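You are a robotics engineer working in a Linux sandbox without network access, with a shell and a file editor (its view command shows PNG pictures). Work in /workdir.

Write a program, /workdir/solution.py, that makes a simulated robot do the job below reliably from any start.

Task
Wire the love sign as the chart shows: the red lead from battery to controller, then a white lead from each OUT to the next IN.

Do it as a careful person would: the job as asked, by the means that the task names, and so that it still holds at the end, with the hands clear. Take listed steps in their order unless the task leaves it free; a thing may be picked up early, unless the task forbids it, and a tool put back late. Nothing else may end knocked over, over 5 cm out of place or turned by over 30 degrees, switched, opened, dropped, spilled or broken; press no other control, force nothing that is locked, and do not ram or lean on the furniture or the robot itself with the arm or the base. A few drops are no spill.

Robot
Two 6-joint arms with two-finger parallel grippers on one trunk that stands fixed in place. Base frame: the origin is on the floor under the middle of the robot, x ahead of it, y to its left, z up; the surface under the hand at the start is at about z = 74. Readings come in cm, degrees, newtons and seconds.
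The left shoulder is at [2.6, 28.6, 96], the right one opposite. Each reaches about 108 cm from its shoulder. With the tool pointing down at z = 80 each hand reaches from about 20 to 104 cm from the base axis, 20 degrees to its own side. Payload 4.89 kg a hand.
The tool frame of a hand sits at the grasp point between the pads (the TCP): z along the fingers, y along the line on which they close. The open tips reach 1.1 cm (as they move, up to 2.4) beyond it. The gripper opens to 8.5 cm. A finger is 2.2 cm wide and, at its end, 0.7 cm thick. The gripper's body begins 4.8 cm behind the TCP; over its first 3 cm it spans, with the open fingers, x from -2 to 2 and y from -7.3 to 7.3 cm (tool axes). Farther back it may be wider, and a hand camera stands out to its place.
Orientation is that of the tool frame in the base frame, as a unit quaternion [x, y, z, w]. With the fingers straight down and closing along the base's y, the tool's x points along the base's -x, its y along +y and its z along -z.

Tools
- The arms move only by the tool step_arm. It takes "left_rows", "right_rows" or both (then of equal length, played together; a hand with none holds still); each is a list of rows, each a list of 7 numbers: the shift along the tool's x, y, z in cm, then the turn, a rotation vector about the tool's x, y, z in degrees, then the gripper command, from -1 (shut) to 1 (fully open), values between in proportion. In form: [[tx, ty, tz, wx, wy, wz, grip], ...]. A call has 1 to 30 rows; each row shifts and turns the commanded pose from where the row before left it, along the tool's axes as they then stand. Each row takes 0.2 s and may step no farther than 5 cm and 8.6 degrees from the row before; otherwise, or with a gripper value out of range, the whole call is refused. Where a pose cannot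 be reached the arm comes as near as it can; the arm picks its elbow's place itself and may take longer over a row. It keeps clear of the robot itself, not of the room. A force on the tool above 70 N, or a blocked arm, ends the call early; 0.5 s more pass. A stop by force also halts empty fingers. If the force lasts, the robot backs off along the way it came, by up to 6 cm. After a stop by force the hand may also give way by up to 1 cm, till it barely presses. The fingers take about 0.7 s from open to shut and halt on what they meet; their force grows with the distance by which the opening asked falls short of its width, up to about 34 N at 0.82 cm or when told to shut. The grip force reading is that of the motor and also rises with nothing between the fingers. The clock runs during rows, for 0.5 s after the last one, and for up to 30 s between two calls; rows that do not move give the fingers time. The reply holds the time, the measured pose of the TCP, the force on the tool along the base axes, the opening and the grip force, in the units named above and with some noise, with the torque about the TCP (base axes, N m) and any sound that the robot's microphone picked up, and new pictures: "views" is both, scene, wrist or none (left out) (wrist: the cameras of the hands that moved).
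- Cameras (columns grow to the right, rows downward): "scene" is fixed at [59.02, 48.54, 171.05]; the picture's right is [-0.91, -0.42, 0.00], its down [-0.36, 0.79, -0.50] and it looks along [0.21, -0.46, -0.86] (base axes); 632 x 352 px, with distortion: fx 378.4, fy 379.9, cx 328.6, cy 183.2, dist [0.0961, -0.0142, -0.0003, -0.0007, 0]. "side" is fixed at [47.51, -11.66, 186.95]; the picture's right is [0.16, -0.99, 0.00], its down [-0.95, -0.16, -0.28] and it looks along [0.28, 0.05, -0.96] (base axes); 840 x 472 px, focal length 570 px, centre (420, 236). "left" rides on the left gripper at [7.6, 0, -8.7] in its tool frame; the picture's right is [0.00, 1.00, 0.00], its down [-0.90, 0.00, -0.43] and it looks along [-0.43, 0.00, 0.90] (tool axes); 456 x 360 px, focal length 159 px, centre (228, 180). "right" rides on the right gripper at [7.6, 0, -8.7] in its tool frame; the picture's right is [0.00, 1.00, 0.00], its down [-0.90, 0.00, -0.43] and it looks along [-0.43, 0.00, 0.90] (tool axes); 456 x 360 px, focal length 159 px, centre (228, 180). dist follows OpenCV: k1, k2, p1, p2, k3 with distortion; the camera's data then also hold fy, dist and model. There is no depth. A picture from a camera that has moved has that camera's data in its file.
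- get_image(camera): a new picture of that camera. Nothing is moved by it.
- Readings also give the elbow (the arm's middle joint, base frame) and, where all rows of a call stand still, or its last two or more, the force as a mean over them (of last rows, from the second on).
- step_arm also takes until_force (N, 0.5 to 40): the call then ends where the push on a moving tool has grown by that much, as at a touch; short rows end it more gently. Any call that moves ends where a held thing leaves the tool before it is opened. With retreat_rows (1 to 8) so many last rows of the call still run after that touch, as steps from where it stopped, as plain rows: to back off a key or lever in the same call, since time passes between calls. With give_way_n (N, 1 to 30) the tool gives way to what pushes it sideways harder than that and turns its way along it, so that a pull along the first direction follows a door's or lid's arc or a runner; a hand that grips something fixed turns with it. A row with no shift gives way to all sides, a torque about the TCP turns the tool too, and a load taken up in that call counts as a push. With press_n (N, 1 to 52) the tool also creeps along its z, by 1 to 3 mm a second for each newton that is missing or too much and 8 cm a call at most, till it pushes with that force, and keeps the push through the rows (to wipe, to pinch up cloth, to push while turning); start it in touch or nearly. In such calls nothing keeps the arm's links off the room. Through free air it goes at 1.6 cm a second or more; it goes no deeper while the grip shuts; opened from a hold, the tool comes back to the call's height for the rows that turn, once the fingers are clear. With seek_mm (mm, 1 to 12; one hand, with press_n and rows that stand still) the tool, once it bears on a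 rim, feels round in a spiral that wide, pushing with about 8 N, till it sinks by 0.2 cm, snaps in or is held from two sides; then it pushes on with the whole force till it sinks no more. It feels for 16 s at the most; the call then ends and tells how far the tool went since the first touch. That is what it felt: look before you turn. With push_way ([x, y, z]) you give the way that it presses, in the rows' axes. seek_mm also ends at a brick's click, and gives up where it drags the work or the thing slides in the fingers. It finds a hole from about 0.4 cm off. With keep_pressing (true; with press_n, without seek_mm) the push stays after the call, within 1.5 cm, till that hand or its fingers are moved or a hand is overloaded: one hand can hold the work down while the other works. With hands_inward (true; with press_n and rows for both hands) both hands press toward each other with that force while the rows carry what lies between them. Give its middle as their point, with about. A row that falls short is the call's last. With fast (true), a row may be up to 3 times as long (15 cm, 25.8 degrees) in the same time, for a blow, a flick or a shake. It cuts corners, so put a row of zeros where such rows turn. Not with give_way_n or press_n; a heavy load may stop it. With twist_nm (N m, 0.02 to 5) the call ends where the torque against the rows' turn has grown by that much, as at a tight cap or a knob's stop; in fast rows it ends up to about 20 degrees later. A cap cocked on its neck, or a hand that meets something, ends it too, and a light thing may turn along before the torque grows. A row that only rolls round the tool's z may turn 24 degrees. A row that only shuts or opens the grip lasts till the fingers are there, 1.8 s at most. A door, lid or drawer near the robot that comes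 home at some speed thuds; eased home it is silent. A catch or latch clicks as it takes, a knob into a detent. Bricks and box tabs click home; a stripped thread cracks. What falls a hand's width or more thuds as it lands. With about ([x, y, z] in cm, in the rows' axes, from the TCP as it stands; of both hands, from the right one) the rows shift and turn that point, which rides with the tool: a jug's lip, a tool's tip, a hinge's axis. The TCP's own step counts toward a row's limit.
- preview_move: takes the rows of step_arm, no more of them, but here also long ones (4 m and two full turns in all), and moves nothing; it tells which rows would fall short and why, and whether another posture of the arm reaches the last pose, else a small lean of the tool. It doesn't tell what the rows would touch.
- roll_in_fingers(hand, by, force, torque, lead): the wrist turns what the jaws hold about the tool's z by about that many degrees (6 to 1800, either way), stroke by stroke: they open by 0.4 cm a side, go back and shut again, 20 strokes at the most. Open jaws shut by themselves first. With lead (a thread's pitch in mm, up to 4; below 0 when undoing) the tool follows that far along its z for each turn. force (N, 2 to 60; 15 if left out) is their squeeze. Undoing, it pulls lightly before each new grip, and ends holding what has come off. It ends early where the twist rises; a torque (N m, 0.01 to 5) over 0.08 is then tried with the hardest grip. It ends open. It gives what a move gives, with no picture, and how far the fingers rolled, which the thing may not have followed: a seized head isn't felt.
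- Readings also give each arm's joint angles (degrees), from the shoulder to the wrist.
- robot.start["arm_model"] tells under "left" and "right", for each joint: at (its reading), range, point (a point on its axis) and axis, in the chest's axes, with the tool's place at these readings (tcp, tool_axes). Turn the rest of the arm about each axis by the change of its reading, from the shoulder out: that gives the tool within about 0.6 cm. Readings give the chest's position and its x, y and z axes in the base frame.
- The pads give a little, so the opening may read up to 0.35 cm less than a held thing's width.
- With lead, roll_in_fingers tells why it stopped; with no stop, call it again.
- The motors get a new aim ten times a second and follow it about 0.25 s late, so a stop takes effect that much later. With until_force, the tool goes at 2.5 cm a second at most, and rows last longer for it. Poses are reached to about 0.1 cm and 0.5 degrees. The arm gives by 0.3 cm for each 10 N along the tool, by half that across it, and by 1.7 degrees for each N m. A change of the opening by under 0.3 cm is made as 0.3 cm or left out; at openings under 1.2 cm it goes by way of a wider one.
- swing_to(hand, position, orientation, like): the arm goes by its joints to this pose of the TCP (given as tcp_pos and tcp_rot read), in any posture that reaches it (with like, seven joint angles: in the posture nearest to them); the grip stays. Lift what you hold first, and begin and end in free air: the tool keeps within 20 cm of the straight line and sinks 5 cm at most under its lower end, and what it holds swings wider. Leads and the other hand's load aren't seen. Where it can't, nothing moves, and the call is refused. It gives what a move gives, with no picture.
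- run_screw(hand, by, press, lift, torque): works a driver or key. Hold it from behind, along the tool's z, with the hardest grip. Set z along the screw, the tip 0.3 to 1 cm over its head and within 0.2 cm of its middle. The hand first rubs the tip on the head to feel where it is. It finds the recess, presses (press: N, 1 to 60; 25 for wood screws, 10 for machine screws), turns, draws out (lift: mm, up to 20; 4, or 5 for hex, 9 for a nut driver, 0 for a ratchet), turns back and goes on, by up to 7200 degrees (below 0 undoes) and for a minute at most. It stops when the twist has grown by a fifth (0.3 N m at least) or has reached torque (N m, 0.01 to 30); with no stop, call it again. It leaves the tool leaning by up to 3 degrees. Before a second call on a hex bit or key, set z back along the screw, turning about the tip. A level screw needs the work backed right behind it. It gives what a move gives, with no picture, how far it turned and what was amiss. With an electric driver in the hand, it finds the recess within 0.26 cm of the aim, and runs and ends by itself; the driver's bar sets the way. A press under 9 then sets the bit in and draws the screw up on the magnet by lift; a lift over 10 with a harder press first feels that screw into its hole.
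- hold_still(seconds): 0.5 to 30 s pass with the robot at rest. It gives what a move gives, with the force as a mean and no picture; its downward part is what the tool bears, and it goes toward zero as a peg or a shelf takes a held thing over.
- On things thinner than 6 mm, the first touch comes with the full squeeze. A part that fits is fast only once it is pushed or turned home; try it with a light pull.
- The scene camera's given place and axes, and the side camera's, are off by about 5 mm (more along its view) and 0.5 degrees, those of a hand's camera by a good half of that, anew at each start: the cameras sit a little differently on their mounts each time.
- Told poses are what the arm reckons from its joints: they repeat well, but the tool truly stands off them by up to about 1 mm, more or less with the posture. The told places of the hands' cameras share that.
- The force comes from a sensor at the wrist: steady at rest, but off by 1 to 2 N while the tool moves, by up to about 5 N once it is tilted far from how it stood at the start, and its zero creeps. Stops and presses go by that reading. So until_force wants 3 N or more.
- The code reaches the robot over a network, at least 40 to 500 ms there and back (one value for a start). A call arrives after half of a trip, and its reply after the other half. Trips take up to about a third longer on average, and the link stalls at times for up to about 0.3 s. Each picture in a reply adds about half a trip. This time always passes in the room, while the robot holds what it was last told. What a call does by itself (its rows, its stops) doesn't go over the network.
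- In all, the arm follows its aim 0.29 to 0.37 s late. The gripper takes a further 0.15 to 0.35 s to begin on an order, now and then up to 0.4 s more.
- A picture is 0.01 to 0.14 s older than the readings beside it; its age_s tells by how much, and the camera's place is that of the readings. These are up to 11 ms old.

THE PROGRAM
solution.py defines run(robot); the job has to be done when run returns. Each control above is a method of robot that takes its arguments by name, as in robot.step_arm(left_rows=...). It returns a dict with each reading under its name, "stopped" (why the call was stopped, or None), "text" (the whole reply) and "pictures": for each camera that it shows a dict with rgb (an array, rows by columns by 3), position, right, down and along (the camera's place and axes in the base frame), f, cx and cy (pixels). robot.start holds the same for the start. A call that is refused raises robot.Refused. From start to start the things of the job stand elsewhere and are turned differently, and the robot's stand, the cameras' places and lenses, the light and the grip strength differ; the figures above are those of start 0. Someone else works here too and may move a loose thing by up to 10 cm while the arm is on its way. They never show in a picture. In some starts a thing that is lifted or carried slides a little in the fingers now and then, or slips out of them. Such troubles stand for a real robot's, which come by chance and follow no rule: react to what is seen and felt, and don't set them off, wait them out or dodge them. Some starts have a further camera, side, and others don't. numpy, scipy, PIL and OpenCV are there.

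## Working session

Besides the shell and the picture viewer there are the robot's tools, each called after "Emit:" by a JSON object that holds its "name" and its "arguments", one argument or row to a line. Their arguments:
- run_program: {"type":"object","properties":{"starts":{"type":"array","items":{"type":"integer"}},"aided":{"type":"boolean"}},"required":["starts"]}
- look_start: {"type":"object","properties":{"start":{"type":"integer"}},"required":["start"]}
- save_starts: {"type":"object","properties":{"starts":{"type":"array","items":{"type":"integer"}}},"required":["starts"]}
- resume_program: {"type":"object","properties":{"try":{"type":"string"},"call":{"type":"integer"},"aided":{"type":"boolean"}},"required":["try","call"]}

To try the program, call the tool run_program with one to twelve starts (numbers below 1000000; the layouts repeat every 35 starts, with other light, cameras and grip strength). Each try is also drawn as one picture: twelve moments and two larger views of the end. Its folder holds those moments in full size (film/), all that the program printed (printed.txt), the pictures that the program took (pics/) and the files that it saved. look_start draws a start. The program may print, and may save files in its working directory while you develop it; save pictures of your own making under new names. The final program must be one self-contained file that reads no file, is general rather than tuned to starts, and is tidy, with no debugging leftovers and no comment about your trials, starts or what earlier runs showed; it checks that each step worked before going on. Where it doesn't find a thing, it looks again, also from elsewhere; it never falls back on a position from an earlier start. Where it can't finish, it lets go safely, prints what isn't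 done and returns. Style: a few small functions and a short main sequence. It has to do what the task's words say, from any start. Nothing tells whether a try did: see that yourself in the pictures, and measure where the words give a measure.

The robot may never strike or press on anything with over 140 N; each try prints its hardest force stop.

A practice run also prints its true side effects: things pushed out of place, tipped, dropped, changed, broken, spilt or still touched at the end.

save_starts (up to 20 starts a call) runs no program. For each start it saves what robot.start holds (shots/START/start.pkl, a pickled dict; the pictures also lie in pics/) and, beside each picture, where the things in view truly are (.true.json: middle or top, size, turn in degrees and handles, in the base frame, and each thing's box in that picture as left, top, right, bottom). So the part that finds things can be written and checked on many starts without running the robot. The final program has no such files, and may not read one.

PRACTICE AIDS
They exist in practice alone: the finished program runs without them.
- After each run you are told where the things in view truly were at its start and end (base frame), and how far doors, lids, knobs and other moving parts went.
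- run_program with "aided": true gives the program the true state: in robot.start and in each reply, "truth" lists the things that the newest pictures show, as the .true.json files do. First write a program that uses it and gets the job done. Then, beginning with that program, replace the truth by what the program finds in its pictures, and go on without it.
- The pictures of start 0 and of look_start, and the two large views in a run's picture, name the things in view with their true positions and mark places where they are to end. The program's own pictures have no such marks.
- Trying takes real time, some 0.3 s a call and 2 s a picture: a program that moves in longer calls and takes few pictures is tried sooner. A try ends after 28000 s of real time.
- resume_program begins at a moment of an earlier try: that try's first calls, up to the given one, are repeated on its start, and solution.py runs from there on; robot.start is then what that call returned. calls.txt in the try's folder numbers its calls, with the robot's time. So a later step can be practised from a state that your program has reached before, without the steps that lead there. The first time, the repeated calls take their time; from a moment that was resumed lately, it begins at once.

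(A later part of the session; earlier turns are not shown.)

```bash
cd /workdir && cat src/sol.py
```

```text
"""Wire the love sign: the red lead from battery to controller, then a white lead from each OUT to the next IN."""
from collections import namedtuple
from itertools import product

import cv2
import numpy as np
from scipy.optimize import least_squares
from scipy.spatial.transform import Rotation

# Lengths are in cm, angles in degrees, forces in newtons.
TABLE_GUESS = 74.0
BOX_WIDTH, BOX_HEIGHT, LETTER_SETBACK, LETTER_HEIGHT = 11.8, 5.2, 6.0, 24.0
SOCKET_HEIGHT, SOCKET_PITCH, RING_RADIUS = 2.2, 6.5, 1.0
PLUG_RADIUS, PLUG_HALF, PIN_LENGTH, PLUG_TAIL = 0.7, 1.5, 1.0, 2.5
CORD_RADIUS, CORD_LENGTH = 0.22, 25.0
ARM_LENGTH, ARM_OFFSET, WRIST_LINK, WRIST_TO_TCP = 79.5, 13.3, 10.0, 24.2
FULL_OPENING, NARROW_OPENING, GRIP_DEPTH, TIP_LENGTH = 8.5, 2.4, 1.85, 0.62
LEAN, HOLD_BACK = 5.0, 0.35
HANG_HEIGHT, LANDING_DISTANCE, LOOP_DEPTH = 34.0, 24.7, 17.0
ATTEMPTS = 12
CELL, CORD_STEP = 0.125, 0.5
UP = np.array([0.0, 0.0, 1.0])

Plug = namedtuple("Plug", "point yaw score")
Ring = namedtuple("Ring", "point red pixel")
Lead = namedtuple("Lead", "plug path whole")
Hold = namedtuple("Hold", "hand point yaw back lead")


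class Setback(Exception):
    """A step did not work."""


def heading(yaw):
    yaw = np.radians(yaw)
    return np.stack([np.cos(yaw), np.sin(yaw), 0 * yaw], -1)


def bearing(vector):
    return np.degrees(np.arctan2(vector[..., 1], vector[..., 0]))


def wrap(angle):
    return (angle + 180.0) % 360.0 - 180.0


def gap(a, b):
    return np.linalg.norm((a - b)[..., :2], axis=-1)


def placed(offsets, point, yaw):
    """Points given as (ahead, left) of a place on the table, in the base frame."""
    return point + offsets[..., :1] * heading(yaw) + offsets[..., 1:2] * heading(yaw + 90.0)


def lattice(ahead, left):
    return np.array(list(product(ahead, left)), float)


# ---------------------------------------------------------------- seeing

class Camera:
    """A hand camera's picture, with its pose corrected by the mount's error."""

    def __init__(self, picture, mount):
        axes = np.array([picture["right"], picture["down"], picture["along"]], float)
        self.picture, self.rgb = picture, picture["rgb"]
        self.position = np.asarray(picture["position"], float) + mount[:3] @ axes
        self.axes = Rotation.from_rotvec(mount[3:], degrees=True).as_matrix() @ axes
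        self.f, self.centre = picture["f"], np.array([picture["cx"], picture["cy"]]) - 0.5

    def project(self, points):
        local = (points - self.position) @ self.axes.T
        return self.centre + self.f * local[..., :2] / np.maximum(local[..., 2:], 1e-3)

    def meet(self, pixels, point, normal):
        rays = ((pixels - self.centre) / self.f) @ self.axes[:2] + self.axes[2]
        return self.position + rays * ((point - self.position) @ normal / (rays @ normal))[..., None]


def ring_centre(camera, outline, level, facing):
    """The middle of an outline, if it is a circle of a socket ring's size on an upright face."""
    rough = camera.meet(outline.mean(0), level * UP, UP)
    if not 0 < (rough - camera.position) @ camera.axes[2] < 60:
        return None
    edge = camera.meet(outline, rough, heading(facing))
    flat = np.c_[edge @ heading(facing + 90.0), edge[:, 2]].astype(np.float32)
    middle, sizes, _ = cv2.fitEllipse(flat)
    if min(sizes) < 1.6 * RING_RADIUS or max(sizes) > 2.6 * RING_RADIUS:
        return None
    if abs(cv2.contourArea(flat) / (np.pi * sizes[0] * sizes[1] / 4) - 1) > 0.03:
        return None
    return (rough @ heading(facing)) * heading(facing) + middle[0] * heading(facing + 90.0) + middle[1] * UP


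def find_rings(camera, level, facing=0.0):
    """The empty sockets in a picture: bright rings with a dark hole, at the given height."""
    zoom, found, rings = 3, [], []
    bright = cv2.resize(camera.rgb[..., 0], None, fx=zoom, fy=zoom, interpolation=cv2.INTER_CUBIC)
    for threshold in range(55, 200, 15):
        contours, tree = cv2.findContours((bright > threshold).astype(np.uint8), cv2.RETR_CCOMP, cv2.CHAIN_APPROX_NONE)
        for contour, (_, _, child, parent) in zip(contours, tree[0] if contours else []):
            if parent >= 0 or child < 0 or not 30 < len(contour) < 500:
                continue
            if not 0.02 < cv2.contourArea(contours[child]) / cv2.contourArea(contour) < 0.2:
                continue
            outline = (contour[:, 0] + 0.5) / zoom - 0.5
            centre = ring_centre(camera, outline, level, facing)
            if centre is not None:
                u, v = np.round(0.65 * outline + 0.35 * outline.mean(0)).astype(int).T
                colour = np.median(camera.rgb[v, u], 0)
                found.append([*camera.project(centre), colour[1] < 0.7 * colour[0]])
    found = np.array(found)
    while len(found):
        same = gap(found, found[0]) < 3
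        pixel, red = np.median(found[same, :2], 0), found[same, 2].mean() > 0.5
        rings.append(Ring(camera.meet(pixel, level * UP, UP), red, pixel))
        found = found[~same]
    return rings


class Row:
    """The line of the boxes' front faces, with the sockets in order from the battery's OUT on."""

    def __init__(self, sockets):
        self.sockets = np.array(sockets)
        inner = self.sockets[1:-1]
        self.facing = np.median([bearing(a - b) for a, b in zip(inner, inner[4:])]) - 90.0
        self.inward, self.left = heading(self.facing), heading(self.facing + 90.0)
        self.face = np.median(inner @ self.inward)
        self.level = np.median(inner[:, 2])
        self.table = self.level - SOCKET_HEIGHT

    def depth(self, points):
        return self.face - points @ self.inward

    def beside(self, points, margin):
        reach = (BOX_WIDTH + SOCKET_PITCH) / 2 + margin
        along = points @ self.left
        return (along < self.sockets[0] @ self.left + reach) & (along > self.sockets[-1] @ self.left - reach)

    def hides(self, points, eye):
        share = self.depth(eye) / np.maximum(self.depth(eye) - self.depth(points), 1e-3)
        crossing = eye + (points - eye) * share[..., None]
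        return (self.depth(points) < 0.1) & (self.beside(points, 0.5) | self.beside(crossing, 0.5))

    def seat(self, index):
        return self.sockets[index] - PLUG_HALF * self.inward

    def seated(self, plug):
        return self.depth(plug.point) < 2.3 and abs(wrap(plug.yaw - self.facing)) < 45

    def among_loops(self, points, count):
        """Whether any point lies where the leads in the first so many sockets run."""
        along, ends = points @ self.left, self.sockets[[0, count - 1]] @ self.left
        return count > 0 and np.any((along < ends[0] + 3.0) & (along > ends[1] - 3.0) & (self.depth(points) < LOOP_DEPTH))

    def blocks(self, points):
        depth, height = self.depth(points), points[..., 2] - self.table
        inside = (depth < 0.3) & (height < BOX_HEIGHT + 0.3) | (depth < -LETTER_SETBACK) & (height < LETTER_HEIGHT)
        return bool(np.any(inside & self.beside(points, 1.0)))


class Map:
    """The table seen from above: how strongly each cell looks like a red or a white lead."""

    def __init__(self, cameras, row, height=0.5):
        middle = row.sockets.mean(0)
        self.corner = np.array([middle[0] - 38.0, middle[1] - 72.0, row.table + height])
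        cells = self.corner + CELL * np.moveaxis(np.mgrid[:int(52 / CELL), :int(144 / CELL), :1][..., 0], 0, -1)
        nearest = np.full(cells.shape[:2], np.inf)
        self.layers = {red: np.zeros(cells.shape[:2], np.float32) for red in (True, False)}
        for camera in cameras:
            pixels = camera.project(cells).astype(np.float32)
            above_fingers = (pixels > 0).all(-1) & (pixels < [camera.rgb.shape[1] - 1, camera.centre[1] + 12]).all(-1)
            distance = np.linalg.norm(cells - camera.position, axis=-1)
            better = above_fingers & ~row.hides(cells, camera.position) & (distance < nearest)
            nearest[better] = distance[better]
            view = cv2.remap(camera.rgb, pixels, None, cv2.INTER_CUBIC, borderMode=cv2.BORDER_REPLICATE)
            for red, layer in self.contrast(view).items():
                self.layers[red][better] = layer[better]
        self.seen = np.isfinite(nearest)
        self.clutter = np.maximum(*self.layers.values())

    @staticmethod
    def contrast(view):
        ground = cv2.medianBlur(view, int(5.5 / CELL) | 1).astype(np.float32) + 1
        view = cv2.GaussianBlur(view.astype(np.float32), None, 0.6) + 1
        disc = cv2.getStructuringElement(cv2.MORPH_ELLIPSE, (int(3.0 / CELL) | 1,) * 2)
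        grey = np.maximum(ground[..., 1], cv2.morphologyEx(view[..., 1], cv2.MORPH_OPEN, disc))
        red = ground[..., 1] / ground[..., 0] - view[..., 1] / view[..., 0]
        return {True: np.clip((red - 0.06) / 0.25, 0, 1), False: np.clip((view[..., 1] / grey - 1.05) / 0.22, 0, 1)}

    def sample(self, layer, points):
        index = ((points - self.corner)[..., 1::-1] / CELL).astype(np.float32)
        values = cv2.remap(layer.astype(np.float32, copy=False), index.reshape(-1, index.shape[-2], 2), None, cv2.INTER_LINEAR)
        return values.reshape(index.shape[:-1])

    def fit_plug(self, layer, point, yaw):
        """Slide and turn the outline of a plug until it lies best on the layer."""
        spots = lattice(np.arange(-3.6, 3.7, 0.15), np.arange(-1.125, 1.2, 0.15))
        ahead, aside = spots[:, 0], np.abs(spots[:, 1])
        body = (np.abs(ahead) < PLUG_HALF) & (aside < PLUG_RADIUS)
        tail = (ahead < -PLUG_HALF) & (aside < np.where(ahead > -PLUG_TAIL, 0.3, CORD_RADIUS))
        pin = (ahead > PLUG_HALF) & (ahead < PLUG_HALF + PIN_LENGTH + 0.2) & (aside < 0.4)
        weights = np.where(body | tail, 1.0, np.where(pin, 0.0, np.where(np.abs(ahead) > 2.4, -0.3, -0.7)))
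        weights /= weights[weights > 0].sum()
        moves = np.array(list(product((0, -1, 1), repeat=3)), float)
        for size in (0.3, 0.3, 0.2, 0.2, 0.1, 0.1, 0.05, 0.05, 0.025):
            points, yaws = placed(size * moves, point, yaw), yaw + 30 * size * moves[:, 2]
            scores = self.sample(layer, placed(spots, points[:, None], yaws[:, None])) @ weights
            point, yaw = points[scores.argmax()], yaws[scores.argmax()]
        return Plug(point, wrap(yaw), scores.max())

    def plugs(self, red):
        layer = self.layers[red]
        disc = cv2.getStructuringElement(cv2.MORPH_ELLIPSE, (int(1.3 / CELL) | 1,) * 2).astype(np.float32)
        solid = cv2.GaussianBlur(cv2.filter2D(layer, -1, disc / disc.sum()), None, 0.4 / CELL)
        peaks = np.argwhere((solid > 0.55) & (solid == cv2.dilate(solid, disc.astype(np.uint8))))
        fits = [self.fit_plug(layer, self.corner + CELL * np.r_[peak, 0], yaw)
                for peak in peaks for yaw in np.arange(0.0, 360.0, 60.0)]
        plugs = []
        for fit in sorted(fits, key=lambda fit: -fit.score):
            if fit.score > 0.62 and all(gap(fit.point, plug.point) > 1.3 for plug in plugs):
                plugs.append(fit)
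        return plugs

    def trace(self, red, start, ends):
        """Follow the cord from one plug; gives its path and which of the other plugs it runs into, if any."""
        layer = cv2.GaussianBlur(self.layers[red], None, 0.1 / CELL)
        paths = (start.point - PLUG_TAIL * heading(start.yaw))[None, None]
        yaws, costs = np.array([start.yaw + 180.0]), np.zeros(1)
        turns = np.array([0.0, -5.0, 5.0, -11.0, 11.0, -18.0, 18.0])
        options = []
        for count in range(1, int(1.15 * CORD_LENGTH / CORD_STEP)):
            yaws = (yaws[:, None] + turns).ravel()
            points = np.repeat(paths[:, -1], len(turns), 0) + CORD_STEP * heading(yaws)
            strength = self.sample(layer, points)
            costs = (costs[:, None] + (turns / 25) ** 2).ravel() + (1 - strength) ** 2
            order = np.argsort(costs)
            keys = np.round(points[order, :2] / 0.3) @ [1e6, 1e3] + np.round(yaws[order] % 360 / 10)
            keep = order[np.sort(np.unique(keys, return_index=True)[1])[:500]]
            paths = np.concatenate([paths[keep // len(turns)], points[keep, None]], 1)
            yaws, costs = yaws[keep], costs[keep]
            if count == int(0.94 * CORD_LENGTH / CORD_STEP):
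                visible = np.flatnonzero(self.sample(layer, paths[0]) > 0.4).max(initial=0)
                options.append((costs[0] + 5.0, paths[0, :visible + 1], None))
            for end in ends:
                miss = gap(paths[:, -1], end.point - PLUG_TAIL * heading(end.yaw))
                total = costs + (miss / 0.4) ** 2 + (wrap(yaws - end.yaw) / 25) ** 2
                total += ((count * CORD_STEP - CORD_LENGTH) / 1.5) ** 2
                options.append((total.min(), paths[total.argmin()], end))
        return min(options, key=lambda option: option[0])[1:]

    def follow(self, red, start, plugs):
        """Trace a cord, but believe only in a far plug whose own cord leads back."""
        end = start
        while True:
            plugs = [plug for plug in plugs if plug is not end]
            path, end = self.trace(red, start, plugs)
            if end is None or self.trace(red, end, [start] + [plug for plug in plugs if plug is not end])[1] is start:
                return path, end


def calibrate(pictures, level, facing):
    """The camera mount's error and the rings' places that agree best with all the pictures."""
    rings, sights = [], []
    for number, picture in enumerate(pictures):
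        camera = Camera(picture, np.zeros(6))
        for ring in find_rings(camera, level, facing):
            if np.linalg.norm(ring.point - camera.position) < 32:
                same = [i for i, known in enumerate(rings) if gap(known.point, ring.point) < 2.5] or [len(rings)]
                rings += [ring] * (same[0] == len(rings))
                sights.append((number, same[0], ring.pixel))
    if len(sights) < len(rings) + 6:
        raise Setback("too few sockets are in sight")

    def misses(values):
        cameras, points = [Camera(picture, values[:6]) for picture in pictures], values[7:].reshape(-1, 3)
        pixels = [cameras[number].project(points[i]) - pixel for number, i, pixel in sights]
        return np.r_[np.ravel(pixels) / 0.25, values[:6] / 0.27, (points[:, 2] - values[6]) / 0.01]

    values = least_squares(misses, np.r_[np.zeros(6), level, np.ravel([r.point for r in rings])], loss="soft_l1").x
    return values[:6], values[6]


# ---------------------------------------------------------------- moving

class Hand:
    """One arm, steered by the point between its fingertips, the tool's yaw and its lean."""

    def __init__(self, robot, side):
        self.robot, self.side, self.reply = robot, side, robot.start
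        self.sign = 1.0 if side == "left" else -1.0
        self.base = np.add(robot.start["chest position"], robot.start["arm_model"][side]["point"][0])
        self.home = self.base + [44.0, 13.0 * self.sign, 6.0]
        self.yaw, self.lean, self.opening, self.width, self.mount = 0.0, 0.0, FULL_OPENING, 0.0, np.zeros(6)
< truncated lines 299-436 >
...'s side and use them to calibrate its camera."""
    level = TABLE_GUESS + SOCKET_HEIGHT
    for ahead, aside in product((63.0, 53.0), (12.0, 28.0, -4.0)):
        rings = merged(find_rings(hand.look_from([ahead, aside * hand.sign, level + 14.0], 0.0, 45.0), level))
        if len(rings) >= 5:
            break
    else:
        raise Setback("the sockets are not in sight")
    middle = min((ring.point for ring in rings[1:-1]), key=lambda point: abs(point[1] - 14.0 * hand.sign))
    views = [(-11, 0, 8.5, 0, 45), (-8.5, 7, 5.5, -55, 30), (-8.5, -7, 5.5, 55, 30), (-6.5, 0, 6, 0, 15), (-6.5, 9 * hand.sign, 6, 0, 25)]
    pictures = [hand.look_from(middle + view[:3], *view[3:]).picture for view in views]
    hand.mount, level = calibrate(pictures, level, 0.0)
    cameras = [Camera(picture, hand.mount) for picture in pictures[::-1]]
    cameras.append(hand.look_from(middle + [-18, 16 * hand.sign, 10], 0.0, 45.0))
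    return [(np.linalg.norm(ring.point - camera.position), ring) for camera in cameras for ring in find_rings(camera, level)]


def find_row(cell):
    sights = [sight for hand in cell.hands for sight in study_sockets(cell.use(hand))]
    rings = merged(ring for _, ring in sorted(sights, key=lambda sight: sight[0]))
    if [ring.red for ring in rings] != [True] * 2 + [False] * 8:
        raise Setback("the two red and eight white sockets are not all in sight")
    cell.row = Row([ring.point for ring in rings])
    return True


def find_socket(hand, row, index):
    """Look closely at a socket, past whatever the fingers hold, and note where it is."""
    for back, aside, height, lean in ((4.5, -5.5, 5.0, LEAN), (4.5, 5.5, 5.0, LEAN), (5.5, -3.5, 6.0, 30.0)):
        camera = hand.look_from(row.sockets[index] - back * row.inward + aside * row.left + height * UP, row.facing, lean)
        for ring in find_rings(camera, row.level, row.facing):
            if abs((ring.point - row.sockets[index]) @ row.left) < SOCKET_PITCH / 2:
                row.sockets[index] = ring.point
                return True
    return False


def back_box(cell, index):
    """Slide a socket's box square against the rail, which has to hold it against the plug."""
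    row = cell.row
    middle = row.sockets[index] + (-1) ** index * SOCKET_PITCH / 2 * row.left + 0.8 * UP
    hand = cell.nearest(middle)
    hand.opening = 7.0
    hand.go([middle - 5.5 * row.inward + 8.0 * UP, middle - 5.5 * row.inward], row.facing, 15.0)
    for _ in range(6):
        hand.move(middle + (row.depth(middle) - 0.6) * row.inward, lean=15.0, pace=0.3, until_force=20.0)
        if row.depth(hand.point) < 1.15:
            break
    row.sockets[index] += (hand.point - middle) @ row.inward * row.inward + 1.0 * row.inward
    hand.go([hand.point - 2.0 * row.inward, hand.point - 2.0 * row.inward + 5.0 * UP], lean=15.0)
    hand.opening = NARROW_OPENING
    if not find_socket(hand, row, index) or abs(row.depth(row.sockets[index])) > 0.5:
        raise Setback("a box does not stand against the rail")
    return True


# ---------------------------------------------------------------- choosing

def view_table(cell, point):
    row = cell.row
    place = point + (row.depth(point) - 13.5) * row.inward
    return cell.nearest(place).look_from(np.r_[place[:2], row.table + 22.0], row.facing, 10.0)


def survey(cell):
    row = cell.row
    places = np.linspace(row.sockets[0] + 13.0 * row.left, row.sockets[-1] - 13.0 * row.left, 5)
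    if gap(cell.hands[0].point, cell.hands[0].home) < 1.0:
        places = places[::-1]
    return Map([view_table(cell, place) for place in places], row)


def loose_plugs(table, row, red):
    return [plug for plug in table.plugs(red) if not row.seated(plug)]


def loose_leads(table, row, red):
    """The leads of one colour that lie loose, once for each of their plugs."""
    plugs = loose_plugs(table, row, red)
    traces = [table.follow(red, plug, plugs) for plug in plugs]
    return [Lead(plug, path, end is not None) for plug, (path, end) in zip(plugs, traces)]


def fits(hand, row, point, yaw):
    """Whether the hand reaches there and keeps clear of the boxes and letters."""
    parts = ((lattice((-1.2, 1.2), (-2.0, 2.0)), 0.0), (lattice((-2.2, 1.5), (-4.6, 4.6)), BOX_HEIGHT - 1.0),
             (lattice((-10.5,), (-2.5, 2.5)), 10.0))
    return not any(row.blocks(placed(spots, point + z * UP, yaw)) for spots, z in parts) and hand.reaches(point, yaw)


def takers_for(cell, index):
    """The hands that reach a socket."""
    seat = cell.row.seat(index) - HOLD_BACK * cell.row.inward
    return [hand for hand in cell.hands if hand.reaches(seat, cell.row.facing)] or [cell.nearest(seat)]


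def holds_on(cell, lead):
    """The ways to grip a lead: by its plug, or by the cord some way back from it."""
    places = [(lead.plug.point - HOLD_BACK * heading(lead.plug.yaw), lead.plug.yaw, 0.0)] if lead.plug else []
    places += [(lead.path[i], bearing(lead.path[i - 2] - lead.path[i + 2]), PLUG_TAIL + i * CORD_STEP)
               for i in range(3, len(lead.path) - 12, 2)]
    for hand, (point, yaw, back) in product(cell.hands, places):
        point = np.r_[point[:2], cell.row.table + PLUG_RADIUS]
        if fits(hand, cell.row, point, yaw):
            yield Hold(hand, point, yaw, back, lead)


def best_hold(cell, table, leads, index):
    """Prefer a plug that lies in the open, in reach of the socket's hand, on the lead farthest left."""
    row, takers = cell.row, takers_for(cell, index)
    under_fingers = lattice(np.arange(-1.25, 1.3, 0.125), (-2.0, -1.75, -1.5, -1.25, 1.25, 1.5, 1.75, 2.0))

    def cost(hold):
        crowding = table.sample(table.clutter > 0.5, placed(under_fingers, hold.point, hold.yaw)).mean()
        return (400 * crowding + 120 * (hold.back > 0) + 3 * hold.back + 40 * (hold.hand not in takers)
                + 100 * (not hold.lead.whole) + 80 * row.among_loops(hold.point, index - index % 2)
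                + 60 * sum(gap(hold.point, miss) < 2.0 for miss in cell.misses)
                - 3 * hold.lead.path.mean(0) @ row.left + 0.2 * gap(hold.point, hold.hand.base))

    holds = [hold for lead in leads for hold in holds_on(cell, lead)]
    if not holds:
        raise Setback("no lead lies where it can be taken")
    return min(holds, key=cost)


def clearest(table, row, places, takers):
    """Of some (point, yaw) places for a plug, best first, the number of the one where it is easiest to take again."""
    spots = lattice(np.arange(-7.0, 3.1, 0.25), np.arange(-5.0, 5.1, 0.25))
    weights = np.exp(-(spots[:, 1] / 3.5) ** 2) * np.where(spots[:, 0] < -3.0, 0.4, 1.0)

    def cost(number):
        point, yaw = np.r_[places[number][0][:2], row.table + PLUG_RADIUS], places[number][1]
        crowding = table.sample(table.clutter, placed(spots, point, yaw)) @ weights / weights.sum()
        awkward = sum(not any(fits(hand, row, point + aside * heading(yaw + 90.0), yaw) for hand in takers) for aside in (-2.5, 2.5))
        return 20.0 * crowding + 2.0 * awkward + 0.04 * number

    return min(range(len(places)), key=cost)


# ---------------------------------------------------------------- handling

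def take(cell, hold, red):
    """Grip a lead, a plug only after a closer look; gives how far above their nominal height the fingers shut."""
    row, hand, point, yaw = cell.row, cell.use(hold.hand), hold.point, hold.yaw
    cell.misses.append(point)
    hand.opening = NARROW_OPENING
    hand.go(point + 8.5 * UP, yaw)
    if hold.back == 0:
        table = Map([hand.look()], row, PLUG_RADIUS)
        plug = table.fit_plug(table.layers[red], hold.lead.plug.point, yaw)
        point, yaw = np.r_[(plug.point - HOLD_BACK * heading(plug.yaw))[:2], point[2]], plug.yaw
        if plug.score < 0.6 or gap(point, hold.point) > 1.2:
            raise Setback("the plug is no longer where it was")
    lean = 0.0 if hold.back else LEAN
    hand.go([point + 3.0 * UP, point + 1.4 * UP], yaw, lean)
    hand.move(point - 0.5 * UP, lean=lean, pace=0.15, until_force=4.0)
    if hold.back == 0:
        hand.go(hand.point + 0.08 * UP)
    hand.shut(2 * CORD_RADIUS if hold.back else 2 * PLUG_RADIUS)
    return hand.point[2] - point[2]


def draw_out(hold, row, count):
    """Pull a held lead along the table until it is out from under the finished loops."""
    hand = hold.hand
    way = np.sign((hold.point - hold.lead.path.mean(0)) @ row.left) * row.left
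    distance = (row.sockets[[0, count - 1]] @ way).max() + CORD_LENGTH + 9.0 - hand.point @ way
    if row.among_loops(hold.lead.path, count) and distance > 0:
        start = hand.point + 3.0 * UP
        end = start + distance * (way + 0.15 * UP) - max(0.0, 9.0 - row.depth(start)) * row.inward
        hand.carry([start, hand.within_reach(end)], pace=0.5, until_force=5.0)


def lay(hand, row, end, yaw):
    """Lift the held lead clear, then lay it out straight behind the fingers, which end at the given place."""
    top = row.table + HANG_HEIGHT
    path = [np.r_[(end - 24.0 * (h / 28.0) ** 2 * heading(yaw))[:2], row.table + h] for h in np.arange(28.0, end[2] - row.table, -2.0)]
    hand.carry(hand.within_reach(np.r_[hand.point[:2], top]))
    hand.carry(np.r_[path[0][:2], top], yaw)
    hand.robot.hold_still(seconds=2.0)
    hand.carry(path + [end])


def push_home(hand, row, index, rise):
    """Push the held plug into a socket and let go; false, with the plug still held, if it did not click."""
    if not find_socket(hand, row, index):
        return False
    seat = row.seat(index) - HOLD_BACK * row.inward + rise * UP
    ready = seat - (PIN_LENGTH + 0.8) * row.inward
    hand.carry([ready + 1.5 * UP, ready], row.facing)
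    hand.go(ready)
    sounds = ""
    for force in (22.0, 26.0, 30.0, 30.0):
        hand.move(seat + 1.2 * row.inward, pace=0.15, until_force=force)
        sounds += str(hand.reply.get("heard"))
        if sounds.rfind("snap") > sounds.rfind("pop") and hand.read("contact_force") @ row.inward < 3.0:
            hand.let_go()
            return True
    hand.go([ready, ready - 3.0 * row.inward + 3.0 * UP], pace=1.0)
    return False


def plug_first(cell, index):
    """Plug a loose lead into an OUT socket with its other end laid ready, or else lay it where that can be done."""
    row, table, takers = cell.row, survey(cell), takers_for(cell, index)
    hold = best_hold(cell, table, loose_leads(table, row, index < 2), index)
    hand, rise = hold.hand, take(cell, hold, index < 2)
    draw_out(hold, row, index)
    if hold.back == 0 and hand in takers:
        end = row.sockets[index] - 5.5 * row.inward + 3.0 * UP
        yaws = row.facing + np.array([65, 70, 60, 75, 80, 57, 85])
        landings = [(end - LANDING_DISTANCE * heading(yaw), yaw + 193.0) for yaw in yaws]
        lay(hand, row, end, yaws[clearest(table, row, landings, takers_for(cell, index + 1))])
        if push_home(hand, row, index, rise):
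            return
    yaw = row.facing - 90.0 * hand.sign
    places = [((row.face - depth) * row.inward + ahead * heading(yaw), yaw) for ahead, depth in product((4, 0, 8), (19, 17, 21, 15, 12))]
    point = places[clearest(table, row, places, takers)][0] - hold.back * heading(yaw)
    lay(hand, row, np.r_[point[:2], hold.point[2] + rise + 0.1], yaw)
    hand.let_go()


def plug_second(cell, index, table, lead):
    """Plug in the free end of a lead that is plugged in next door, or else move it to where that can be done."""
    row, takers = cell.row, takers_for(cell, index)
    hold = best_hold(cell, table, [lead], index)
    hand, rise = hold.hand, take(cell, hold, index < 2)
    hand.carry(hand.point + 4.0 * UP + 1.5 * heading(bearing(row.sockets[index] - hand.point)))
    if hold.back == 0 and hand in takers and push_home(hand, row, index, rise):
        return
    anchor, side = row.sockets[index ^ 1] - 5.5 * row.inward, (-1) ** index
    yaws = row.facing + side * np.array([115, 125, 105, 135, 100, 140])
    places = [(anchor + distance * heading(yaw), yaw - 15.0 * side) for distance, yaw in product((21.0, 17.0), yaws)]
    point, yaw = places[clearest(table, row, places, takers)]
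    point = np.r_[(point - hold.back * heading(yaw))[:2], hold.point[2] + rise + 0.1]
    hand.carry([point + 4.0 * UP, point], yaw)
    hand.let_go()


def unplug(cell, index, plug):
    """Pull out a plug that is wrong or not home, and lay it down."""
    row, hand = cell.row, cell.use(takers_for(cell, index)[0])
    point = row.sockets[index] - (row.depth(plug.point) + HOLD_BACK) * row.inward
    hand.opening = NARROW_OPENING
    hand.go([point + 6.0 * UP, point], row.facing)
    hand.shut(2 * PLUG_RADIUS)
    hand.carry([point - 3.0 * row.inward, point - 6.0 * row.inward - (SOCKET_HEIGHT - PLUG_RADIUS - 0.2) * UP], pace=1.0)
    hand.let_go()
    back_box(cell, index)


def advance(cell, out):
    """Look at an OUT and the IN after it and do the next thing that they need; true once a lead joins them."""
    row, red = cell.row, out < 2
    camera = view_table(cell, row.sockets[out + 1] - 5.0 * row.left)
    raised, table = Map([camera], row, SOCKET_HEIGHT), Map([camera], row)
    plugs = {index: raised.fit_plug(raised.layers[red], row.seat(index), row.facing) for index in (out, out + 1)}
    filled = [index for index, plug in plugs.items() if plug.score > 0.6 and row.depth(plug.point) < PLUG_HALF + PIN_LENGTH]
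    if not filled:
        return plug_first(cell, out)
    for index in filled:
        if row.depth(plugs[index].point) > PLUG_HALF + 0.6:
            return unplug(cell, index, plugs[index])
    tails = [camera.meet(camera.project(row.seat(index) - PLUG_TAIL * row.inward), table.corner, UP) for index in filled]
    ends = [Plug(tail + PLUG_TAIL * row.inward, row.facing, 1.0) for tail in tails]
    loose = loose_plugs(table, row, red)
    traces = [table.follow(red, end, ends + loose) for end in ends]
    if len(filled) == 1:
        return plug_second(cell, filled[0] ^ 1, table, Lead(traces[0][1], traces[0][0][::-1], True))
    if any(end is plug for _, end in traces for plug in loose):
        return unplug(cell, out + 1, plugs[out + 1])
    return True


def persist(step, cell, *arguments):
    """Repeat a step until it reports success, putting down whatever is held after a setback."""
    reason, cell.misses = "it took too many attempts", []
    for _ in range(ATTEMPTS):
        try:
            if step(cell, *arguments):
                return
        except Setback as setback:
            print("Trying again:", setback)
            reason = setback
            for hand in cell.hands:
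                if hand.opening == 0.0:
                    hand.put_down(cell.row.table)
    raise Setback(reason)


def run(robot):
    cell = Cell(robot)
    try:
        persist(find_row, cell)
        for index in (9, 0):
            persist(back_box, cell, index)
        for out in 2 * list(range(0, 10, 2)):
            persist(advance, cell, out)
    except Setback as setback:
        print("Not done:", setback)
    for hand in cell.hands:
        hand.park()
```

```bash
cd /workdir && cat src/debug.py && cat build.sh && ls runs tmp
```

```text
# ================================================================ DEV ONLY
import functools, time as _time
np.set_printoptions(precision=2, suppress=True, linewidth=200)
_S = {"t": 0.0, "n": 0, "calls": 0}
def _short(v):
    if isinstance(v, Hand): return v.side
    if isinstance(v, Plug): return "plug(%.2f,%.2f,%.0f,s%.2f)" % (*v.point[:2], v.yaw, v.score)
    if isinstance(v, (Row, Cell, Map, Lead)): return ""
    if isinstance(v, Hold): return "hold(%s %.2f,%.2f,%.0f back %.1f)" % (v.hand.side, *v.point[:2], v.yaw, v.back)
    if isinstance(v, (float, np.floating)): return "%.2f" % v
    if isinstance(v, np.ndarray): return str(v) if v.size < 8 else "."
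    return str(v)[:60]
def _wrap(name):
    f = globals()[name]
    @functools.wraps(f)
    def g(*a, **k):
        print("[%.0f c%d] %s" % (_S["t"], _S["calls"], name), *[_short(v) for v in a])
        r = f(*a, **k)
        if r is not None and not isinstance(r, (list, Map)): print("     ->", name, _short(r))
        return r
    globals()[name] = g
for _n in "find_row back_box take lay push_home plug_first plug_second draw_out unplug advance".split():
    if _n in globals(): _wrap(_n)
_cal = calibrate
def calibrate(*a):
    r = _cal(*a); print("calibrate", r); return r
_send = Hand.send
def _send2(self, rows, **o):
    _send(self, rows, **o); r = self.reply; _S["t"] = r["time"]
    if o or r["stopped"] or r.get("heard") or len(rows) == 1:
        print("     send", self.side, self.point, "F", self.read("contact_force"), "w", self.read("grip_width"), ("touch" if "changed by" in (r["stopped"] or "") else (r["stopped"] or "")[:90]), r.get("heard") or "")
Hand.send = _send2
_move = Hand.move
def _move2(self, points, *a, **k):
    ok = _move(self, points, *a, **k)
    e = self.point - np.atleast_2d(points)[-1]
    if ok and np.linalg.norm(e) > 0.5: print("     SHORT", self.side, np.atleast_2d(points)[-1], e, self.read("joint angles"))
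    return ok
Hand.move = _move2
_trace, _plugs = Map.follow, Map.plugs
def _draw(M):
    im = np.stack([M.clutter, M.layers[False], M.layers[False] + .3 * ~M.seen], -1); im = (np.clip(im, 0, 1) * 200).astype(np.uint8).copy()
    px = lambda p: tuple(np.round((p - M.corner)[1::-1] / CELL).astype(int).tolist())
    for p in M._P: cv2.arrowedLine(im, px(p.point), px(p.point + 4 * heading(p.yaw)), (0, 255, 0), 1, tipLength=.3)
    for path, end in M._T: cv2.polylines(im, [np.array([px(q) for q in path])], False, (0, 160, 255) if end else (255, 255, 0), 1)
    cv2.imwrite(M._name, im[::-1, ::-1, ::-1])
def _plugs2(self, red, *a):
    r = _plugs(self, red, *a); _S["n"] += 1
    self._P, self._T, self._name = r, [], "map%02d.png" % _S["n"]
    print("     map%02d" % _S["n"], *[_short(p)[4:] for p in r if p.point[0] < self.corner[0] + 35.7]); _draw(self)
    return r
def _trace2(self, *a):
    r = _trace(self, *a)
    if hasattr(self, "_T"): self._T.append(r[:2]); _draw(self)
    return r
Map.plugs, Map.follow = _plugs2, _trace2
class _Count:
    def __init__(self, robot): self._r = robot
    def __getattr__(self, n):
        v = getattr(self._r, n)
        if n in ("step_arm", "get_image", "hold_still"): _S["calls"] += 1
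        return v
_run = run
def run(robot):
    t = _time.time(); _run(_Count(robot)); print("END sim %.0f s real %.0f s calls %d" % (_S["t"], _time.time() - t, _S["calls"]))

_fs = find_socket
def find_socket(hand, row, index):
    c = _S["calls"]; r = _fs(hand, row, index); print("     socket", index, row.sockets[index], r, "looks", (_S["calls"] - c) // 2); return r
import builtins as _b
_LOG = []
def print(*a):
    _LOG.append(" ".join(map(str, a)))
    open("log.txt", "a").write(_LOG[-1] + "\n")
    if _LOG[-1].startswith(("Trying", "Not done", "END")) or "unplug" in _LOG[-1] or "pop" in _LOG[-1] or "thud" in _LOG[-1]: _b.print("[%.0f] " % _S["t"] + _LOG[-1][:130])
#!/bin/bash
cd /workdir
if [ "$1" = final ]; then cp src/sol.py solution.py; else cat src/sol.py src/debug.py > solution.py; fi
python -c "import solution" && wc -l src/sol.py
runs:
003_start0
004_start0
005_start0
006_start15
007_start10
007_start13
007_start17
007_start21
007_start25
007_start32
007_start33
007_start4
008_start0
009_start0
009_start1
009_start2
009_start3
010_start2
011_start2
011_start3
011_start4
011_start5
011_start6
011_start7
011_start8
011_start9
012_start10
012_start11
012_start12
012_start13
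012_start14
012_start15
012_start16
012_start17
012_start18
012_start19
012_start6
012_start8

tmp:
a.png
b.png
base.py
c.png
cal.py
det1.py
land.py
map1.py
maps.py
pics.py
retrace.py
ring1.py
seat.py
util.py
```

```bash
cd /workdir && sed -n 290,440p src/sol.py
```

```text
    """One arm, steered by the point between its fingertips, the tool's yaw and its lean."""

    def __init__(self, robot, side):
        self.robot, self.side, self.reply = robot, side, robot.start
        self.sign = 1.0 if side == "left" else -1.0
        self.base = np.add(robot.start["chest position"], robot.start["arm_model"][side]["point"][0])
        self.home = self.base + [44.0, 13.0 * self.sign, 6.0]
        self.yaw, self.lean, self.opening, self.width, self.mount = 0.0, 0.0, FULL_OPENING, 0.0, np.zeros(6)

    def read(self, name):
        return np.array(self.reply[f"{self.side}_{name}"], float)

    @property
    def rotation(self):
        return Rotation.from_quat(self.read("tcp_rot"))

    @property
    def point(self):
        return self.read("tcp_pos") + self.rotation.apply(GRIP_DEPTH * UP)

    def arm_plane(self, wrist):
        return bearing(wrist - self.base) + self.sign * np.degrees(np.arcsin(ARM_OFFSET / gap(wrist, self.base)))

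    def posture(self, point, yaw, lean):
        """The tool's rotation at a pose, and how far it had to be tipped for the arm to reach."""
        tips = np.arange(0.0, 46.0)
        rotations = (Rotation.from_rotvec(tips[:, None] * heading(self.arm_plane(point) - 90.0), degrees=True)
                     * Rotation.from_euler("ZY", [yaw, 180.0 - lean], degrees=True))
        fingers = rotations.apply(UP)
        wrists = point - (WRIST_TO_TCP + GRIP_DEPTH) * fingers
        links = np.cross(fingers, heading(self.arm_plane(wrists) + 90.0))
        spans = wrists - WRIST_LINK * links / np.linalg.norm(links, axis=1, keepdims=True) - self.base
        least = np.maximum(np.linalg.norm(spans, axis=1), np.hypot(ARM_LENGTH, ARM_OFFSET)).argmin()
        return rotations[least], tips[least]

    def reaches(self, point, yaw):
        return self.posture(point, yaw, LEAN)[1] == 0 and abs(wrap(yaw - self.arm_plane(point))) < 165

    def within_reach(self, point):
        """The point itself, or the nearest one toward the shoulder that the tipped hand can get to."""
        while self.posture(point, self.yaw, LEAN)[1] > 35:
            point = point + heading(bearing(self.base - point))
        return point

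    def rows_to(self, frames):
        position, rotation, rows = self.read("tcp_pos"), self.rotation, []
        for point, goal in frames:
            shift = point - goal.apply(GRIP_DEPTH * UP) - position
            turn = (rotation.inv() * goal).as_rotvec(degrees=True)
            count = int(max(np.linalg.norm(shift) / 4.9, np.linalg.norm(turn) / 8.4)) + 1
            for _ in range(count):
                rows.append([*rotation.inv().apply(shift / count), *turn / count])
                rotation = rotation * Rotation.from_rotvec(turn / count, degrees=True)
            position = position + shift
        return rows

    def send(self, rows, **options):
        rows = [[*map(float, row), 2 * self.opening / FULL_OPENING - 1] for row in rows]
        for first in range(0, len(rows), 30):
            self.reply = self.robot.step_arm(**{f"{self.side}_rows": rows[first:first + 30]}, **options)
            if self.reply["stopped"]:
                break

    def move(self, points, yaw=None, lean=LEAN, pace=4.0, **options):
        """Go through the points, turning to the yaw and lean on the way to the first; true unless stopped."""
        points, frames = np.atleast_2d(points), []
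        plane = self.arm_plane(points[0])
        yaw = self.yaw if yaw is None else plane + wrap(yaw - plane)
        poses = [np.r_[self.point, self.yaw, self.lean]] + [np.r_[point, yaw, lean] for point in points]
        for a, b in zip(poses, poses[1:]):
            count = int(max(np.linalg.norm((b - a)[:3]) / pace, np.linalg.norm((b - a)[3:]) / 7.5)) + 1
            frames += [(pose[:3], self.posture(pose[:3], *pose[3:])[0]) for pose in np.linspace(a, b, count + 1)[1:]]
        self.send(self.rows_to(frames) + [np.zeros(6)], **options)
        self.yaw, self.lean = yaw, lean
        return not self.reply["stopped"]

    def go(self, points, yaw=None, lean=LEAN, pace=4.0, **options):
        if not self.move(points, yaw, lean, pace, **options):
            raise Setback(f"the {self.side} arm was stopped ({self.reply['stopped']})")

    def shut(self, width):
        self.opening, self.width = 0.0, width
        self.send([np.zeros(6)])
        self.check_grip()

    def check_grip(self):
        if abs(self.read("grip_width") - self.width) > 0.2:
            raise Setback("the fingers do not hold the lead")

    def carry(self, points, yaw=None, pace=2.0, **options):
        self.go(points, yaw, pace=pace, **options)
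        self.check_grip()

    def let_go(self):
        self.opening = NARROW_OPENING
        self.send([np.zeros(6)])
        self.move(self.point + 7.0 * UP)

    def put_down(self, table):
        if self.read("grip_width") > CORD_RADIUS:
            self.move(np.r_[self.point[:2], table + PLUG_RADIUS + 0.2], pace=0.5, until_force=5.0)
        self.let_go()

    def look(self):
        return Camera(self.robot.get_image(camera=self.side)["pictures"][self.side], self.mount)

    def look_from(self, point, yaw, lean):
        self.go(point, yaw, lean)
        return self.look()

    def park(self):
        if gap(self.point, self.home) > 1.0:
            self.move(np.r_[self.point[:2], max(self.point[2], self.home[2] - 14.0)], lean=self.lean)
            self.move(self.home, 0.0)


class Cell:
    """Both hands and what is known of the sign."""

    def __init__(self, robot):
        self.hands = [Hand(robot, "left"), Hand(robot, "right")]
        self.row, self.misses = None, []

    def use(self, hand):
        for other in self.hands:
            if other is not hand:
                other.park()
        return hand

    def nearest(self, point):
        return self.use(min(self.hands, key=lambda hand: gap(hand.base, point)))


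# ---------------------------------------------------------------- the sign

def merged(rings):
    """One ring for each socket, from left to right; of two sights of a socket the earlier counts."""
    kept = []
    for ring in rings:
        if all(gap(ring.point, other.point) > 3.0 for other in kept):
            kept.append(ring)
    return sorted(kept, key=lambda ring: -ring.point[1])


def study_sockets(hand):
    """Find the sockets on this hand's side and use them to calibrate its camera."""
    level = TABLE_GUESS + SOCKET_HEIGHT
    for ahead, aside in product((63.0, 53.0), (12.0, 28.0, -4.0)):
        rings = merged(find_rings(hand.look_from([ahead, aside * hand.sign, level + 14.0], 0.0, 45.0), level))
        if len(rings) >= 5:
            break
```

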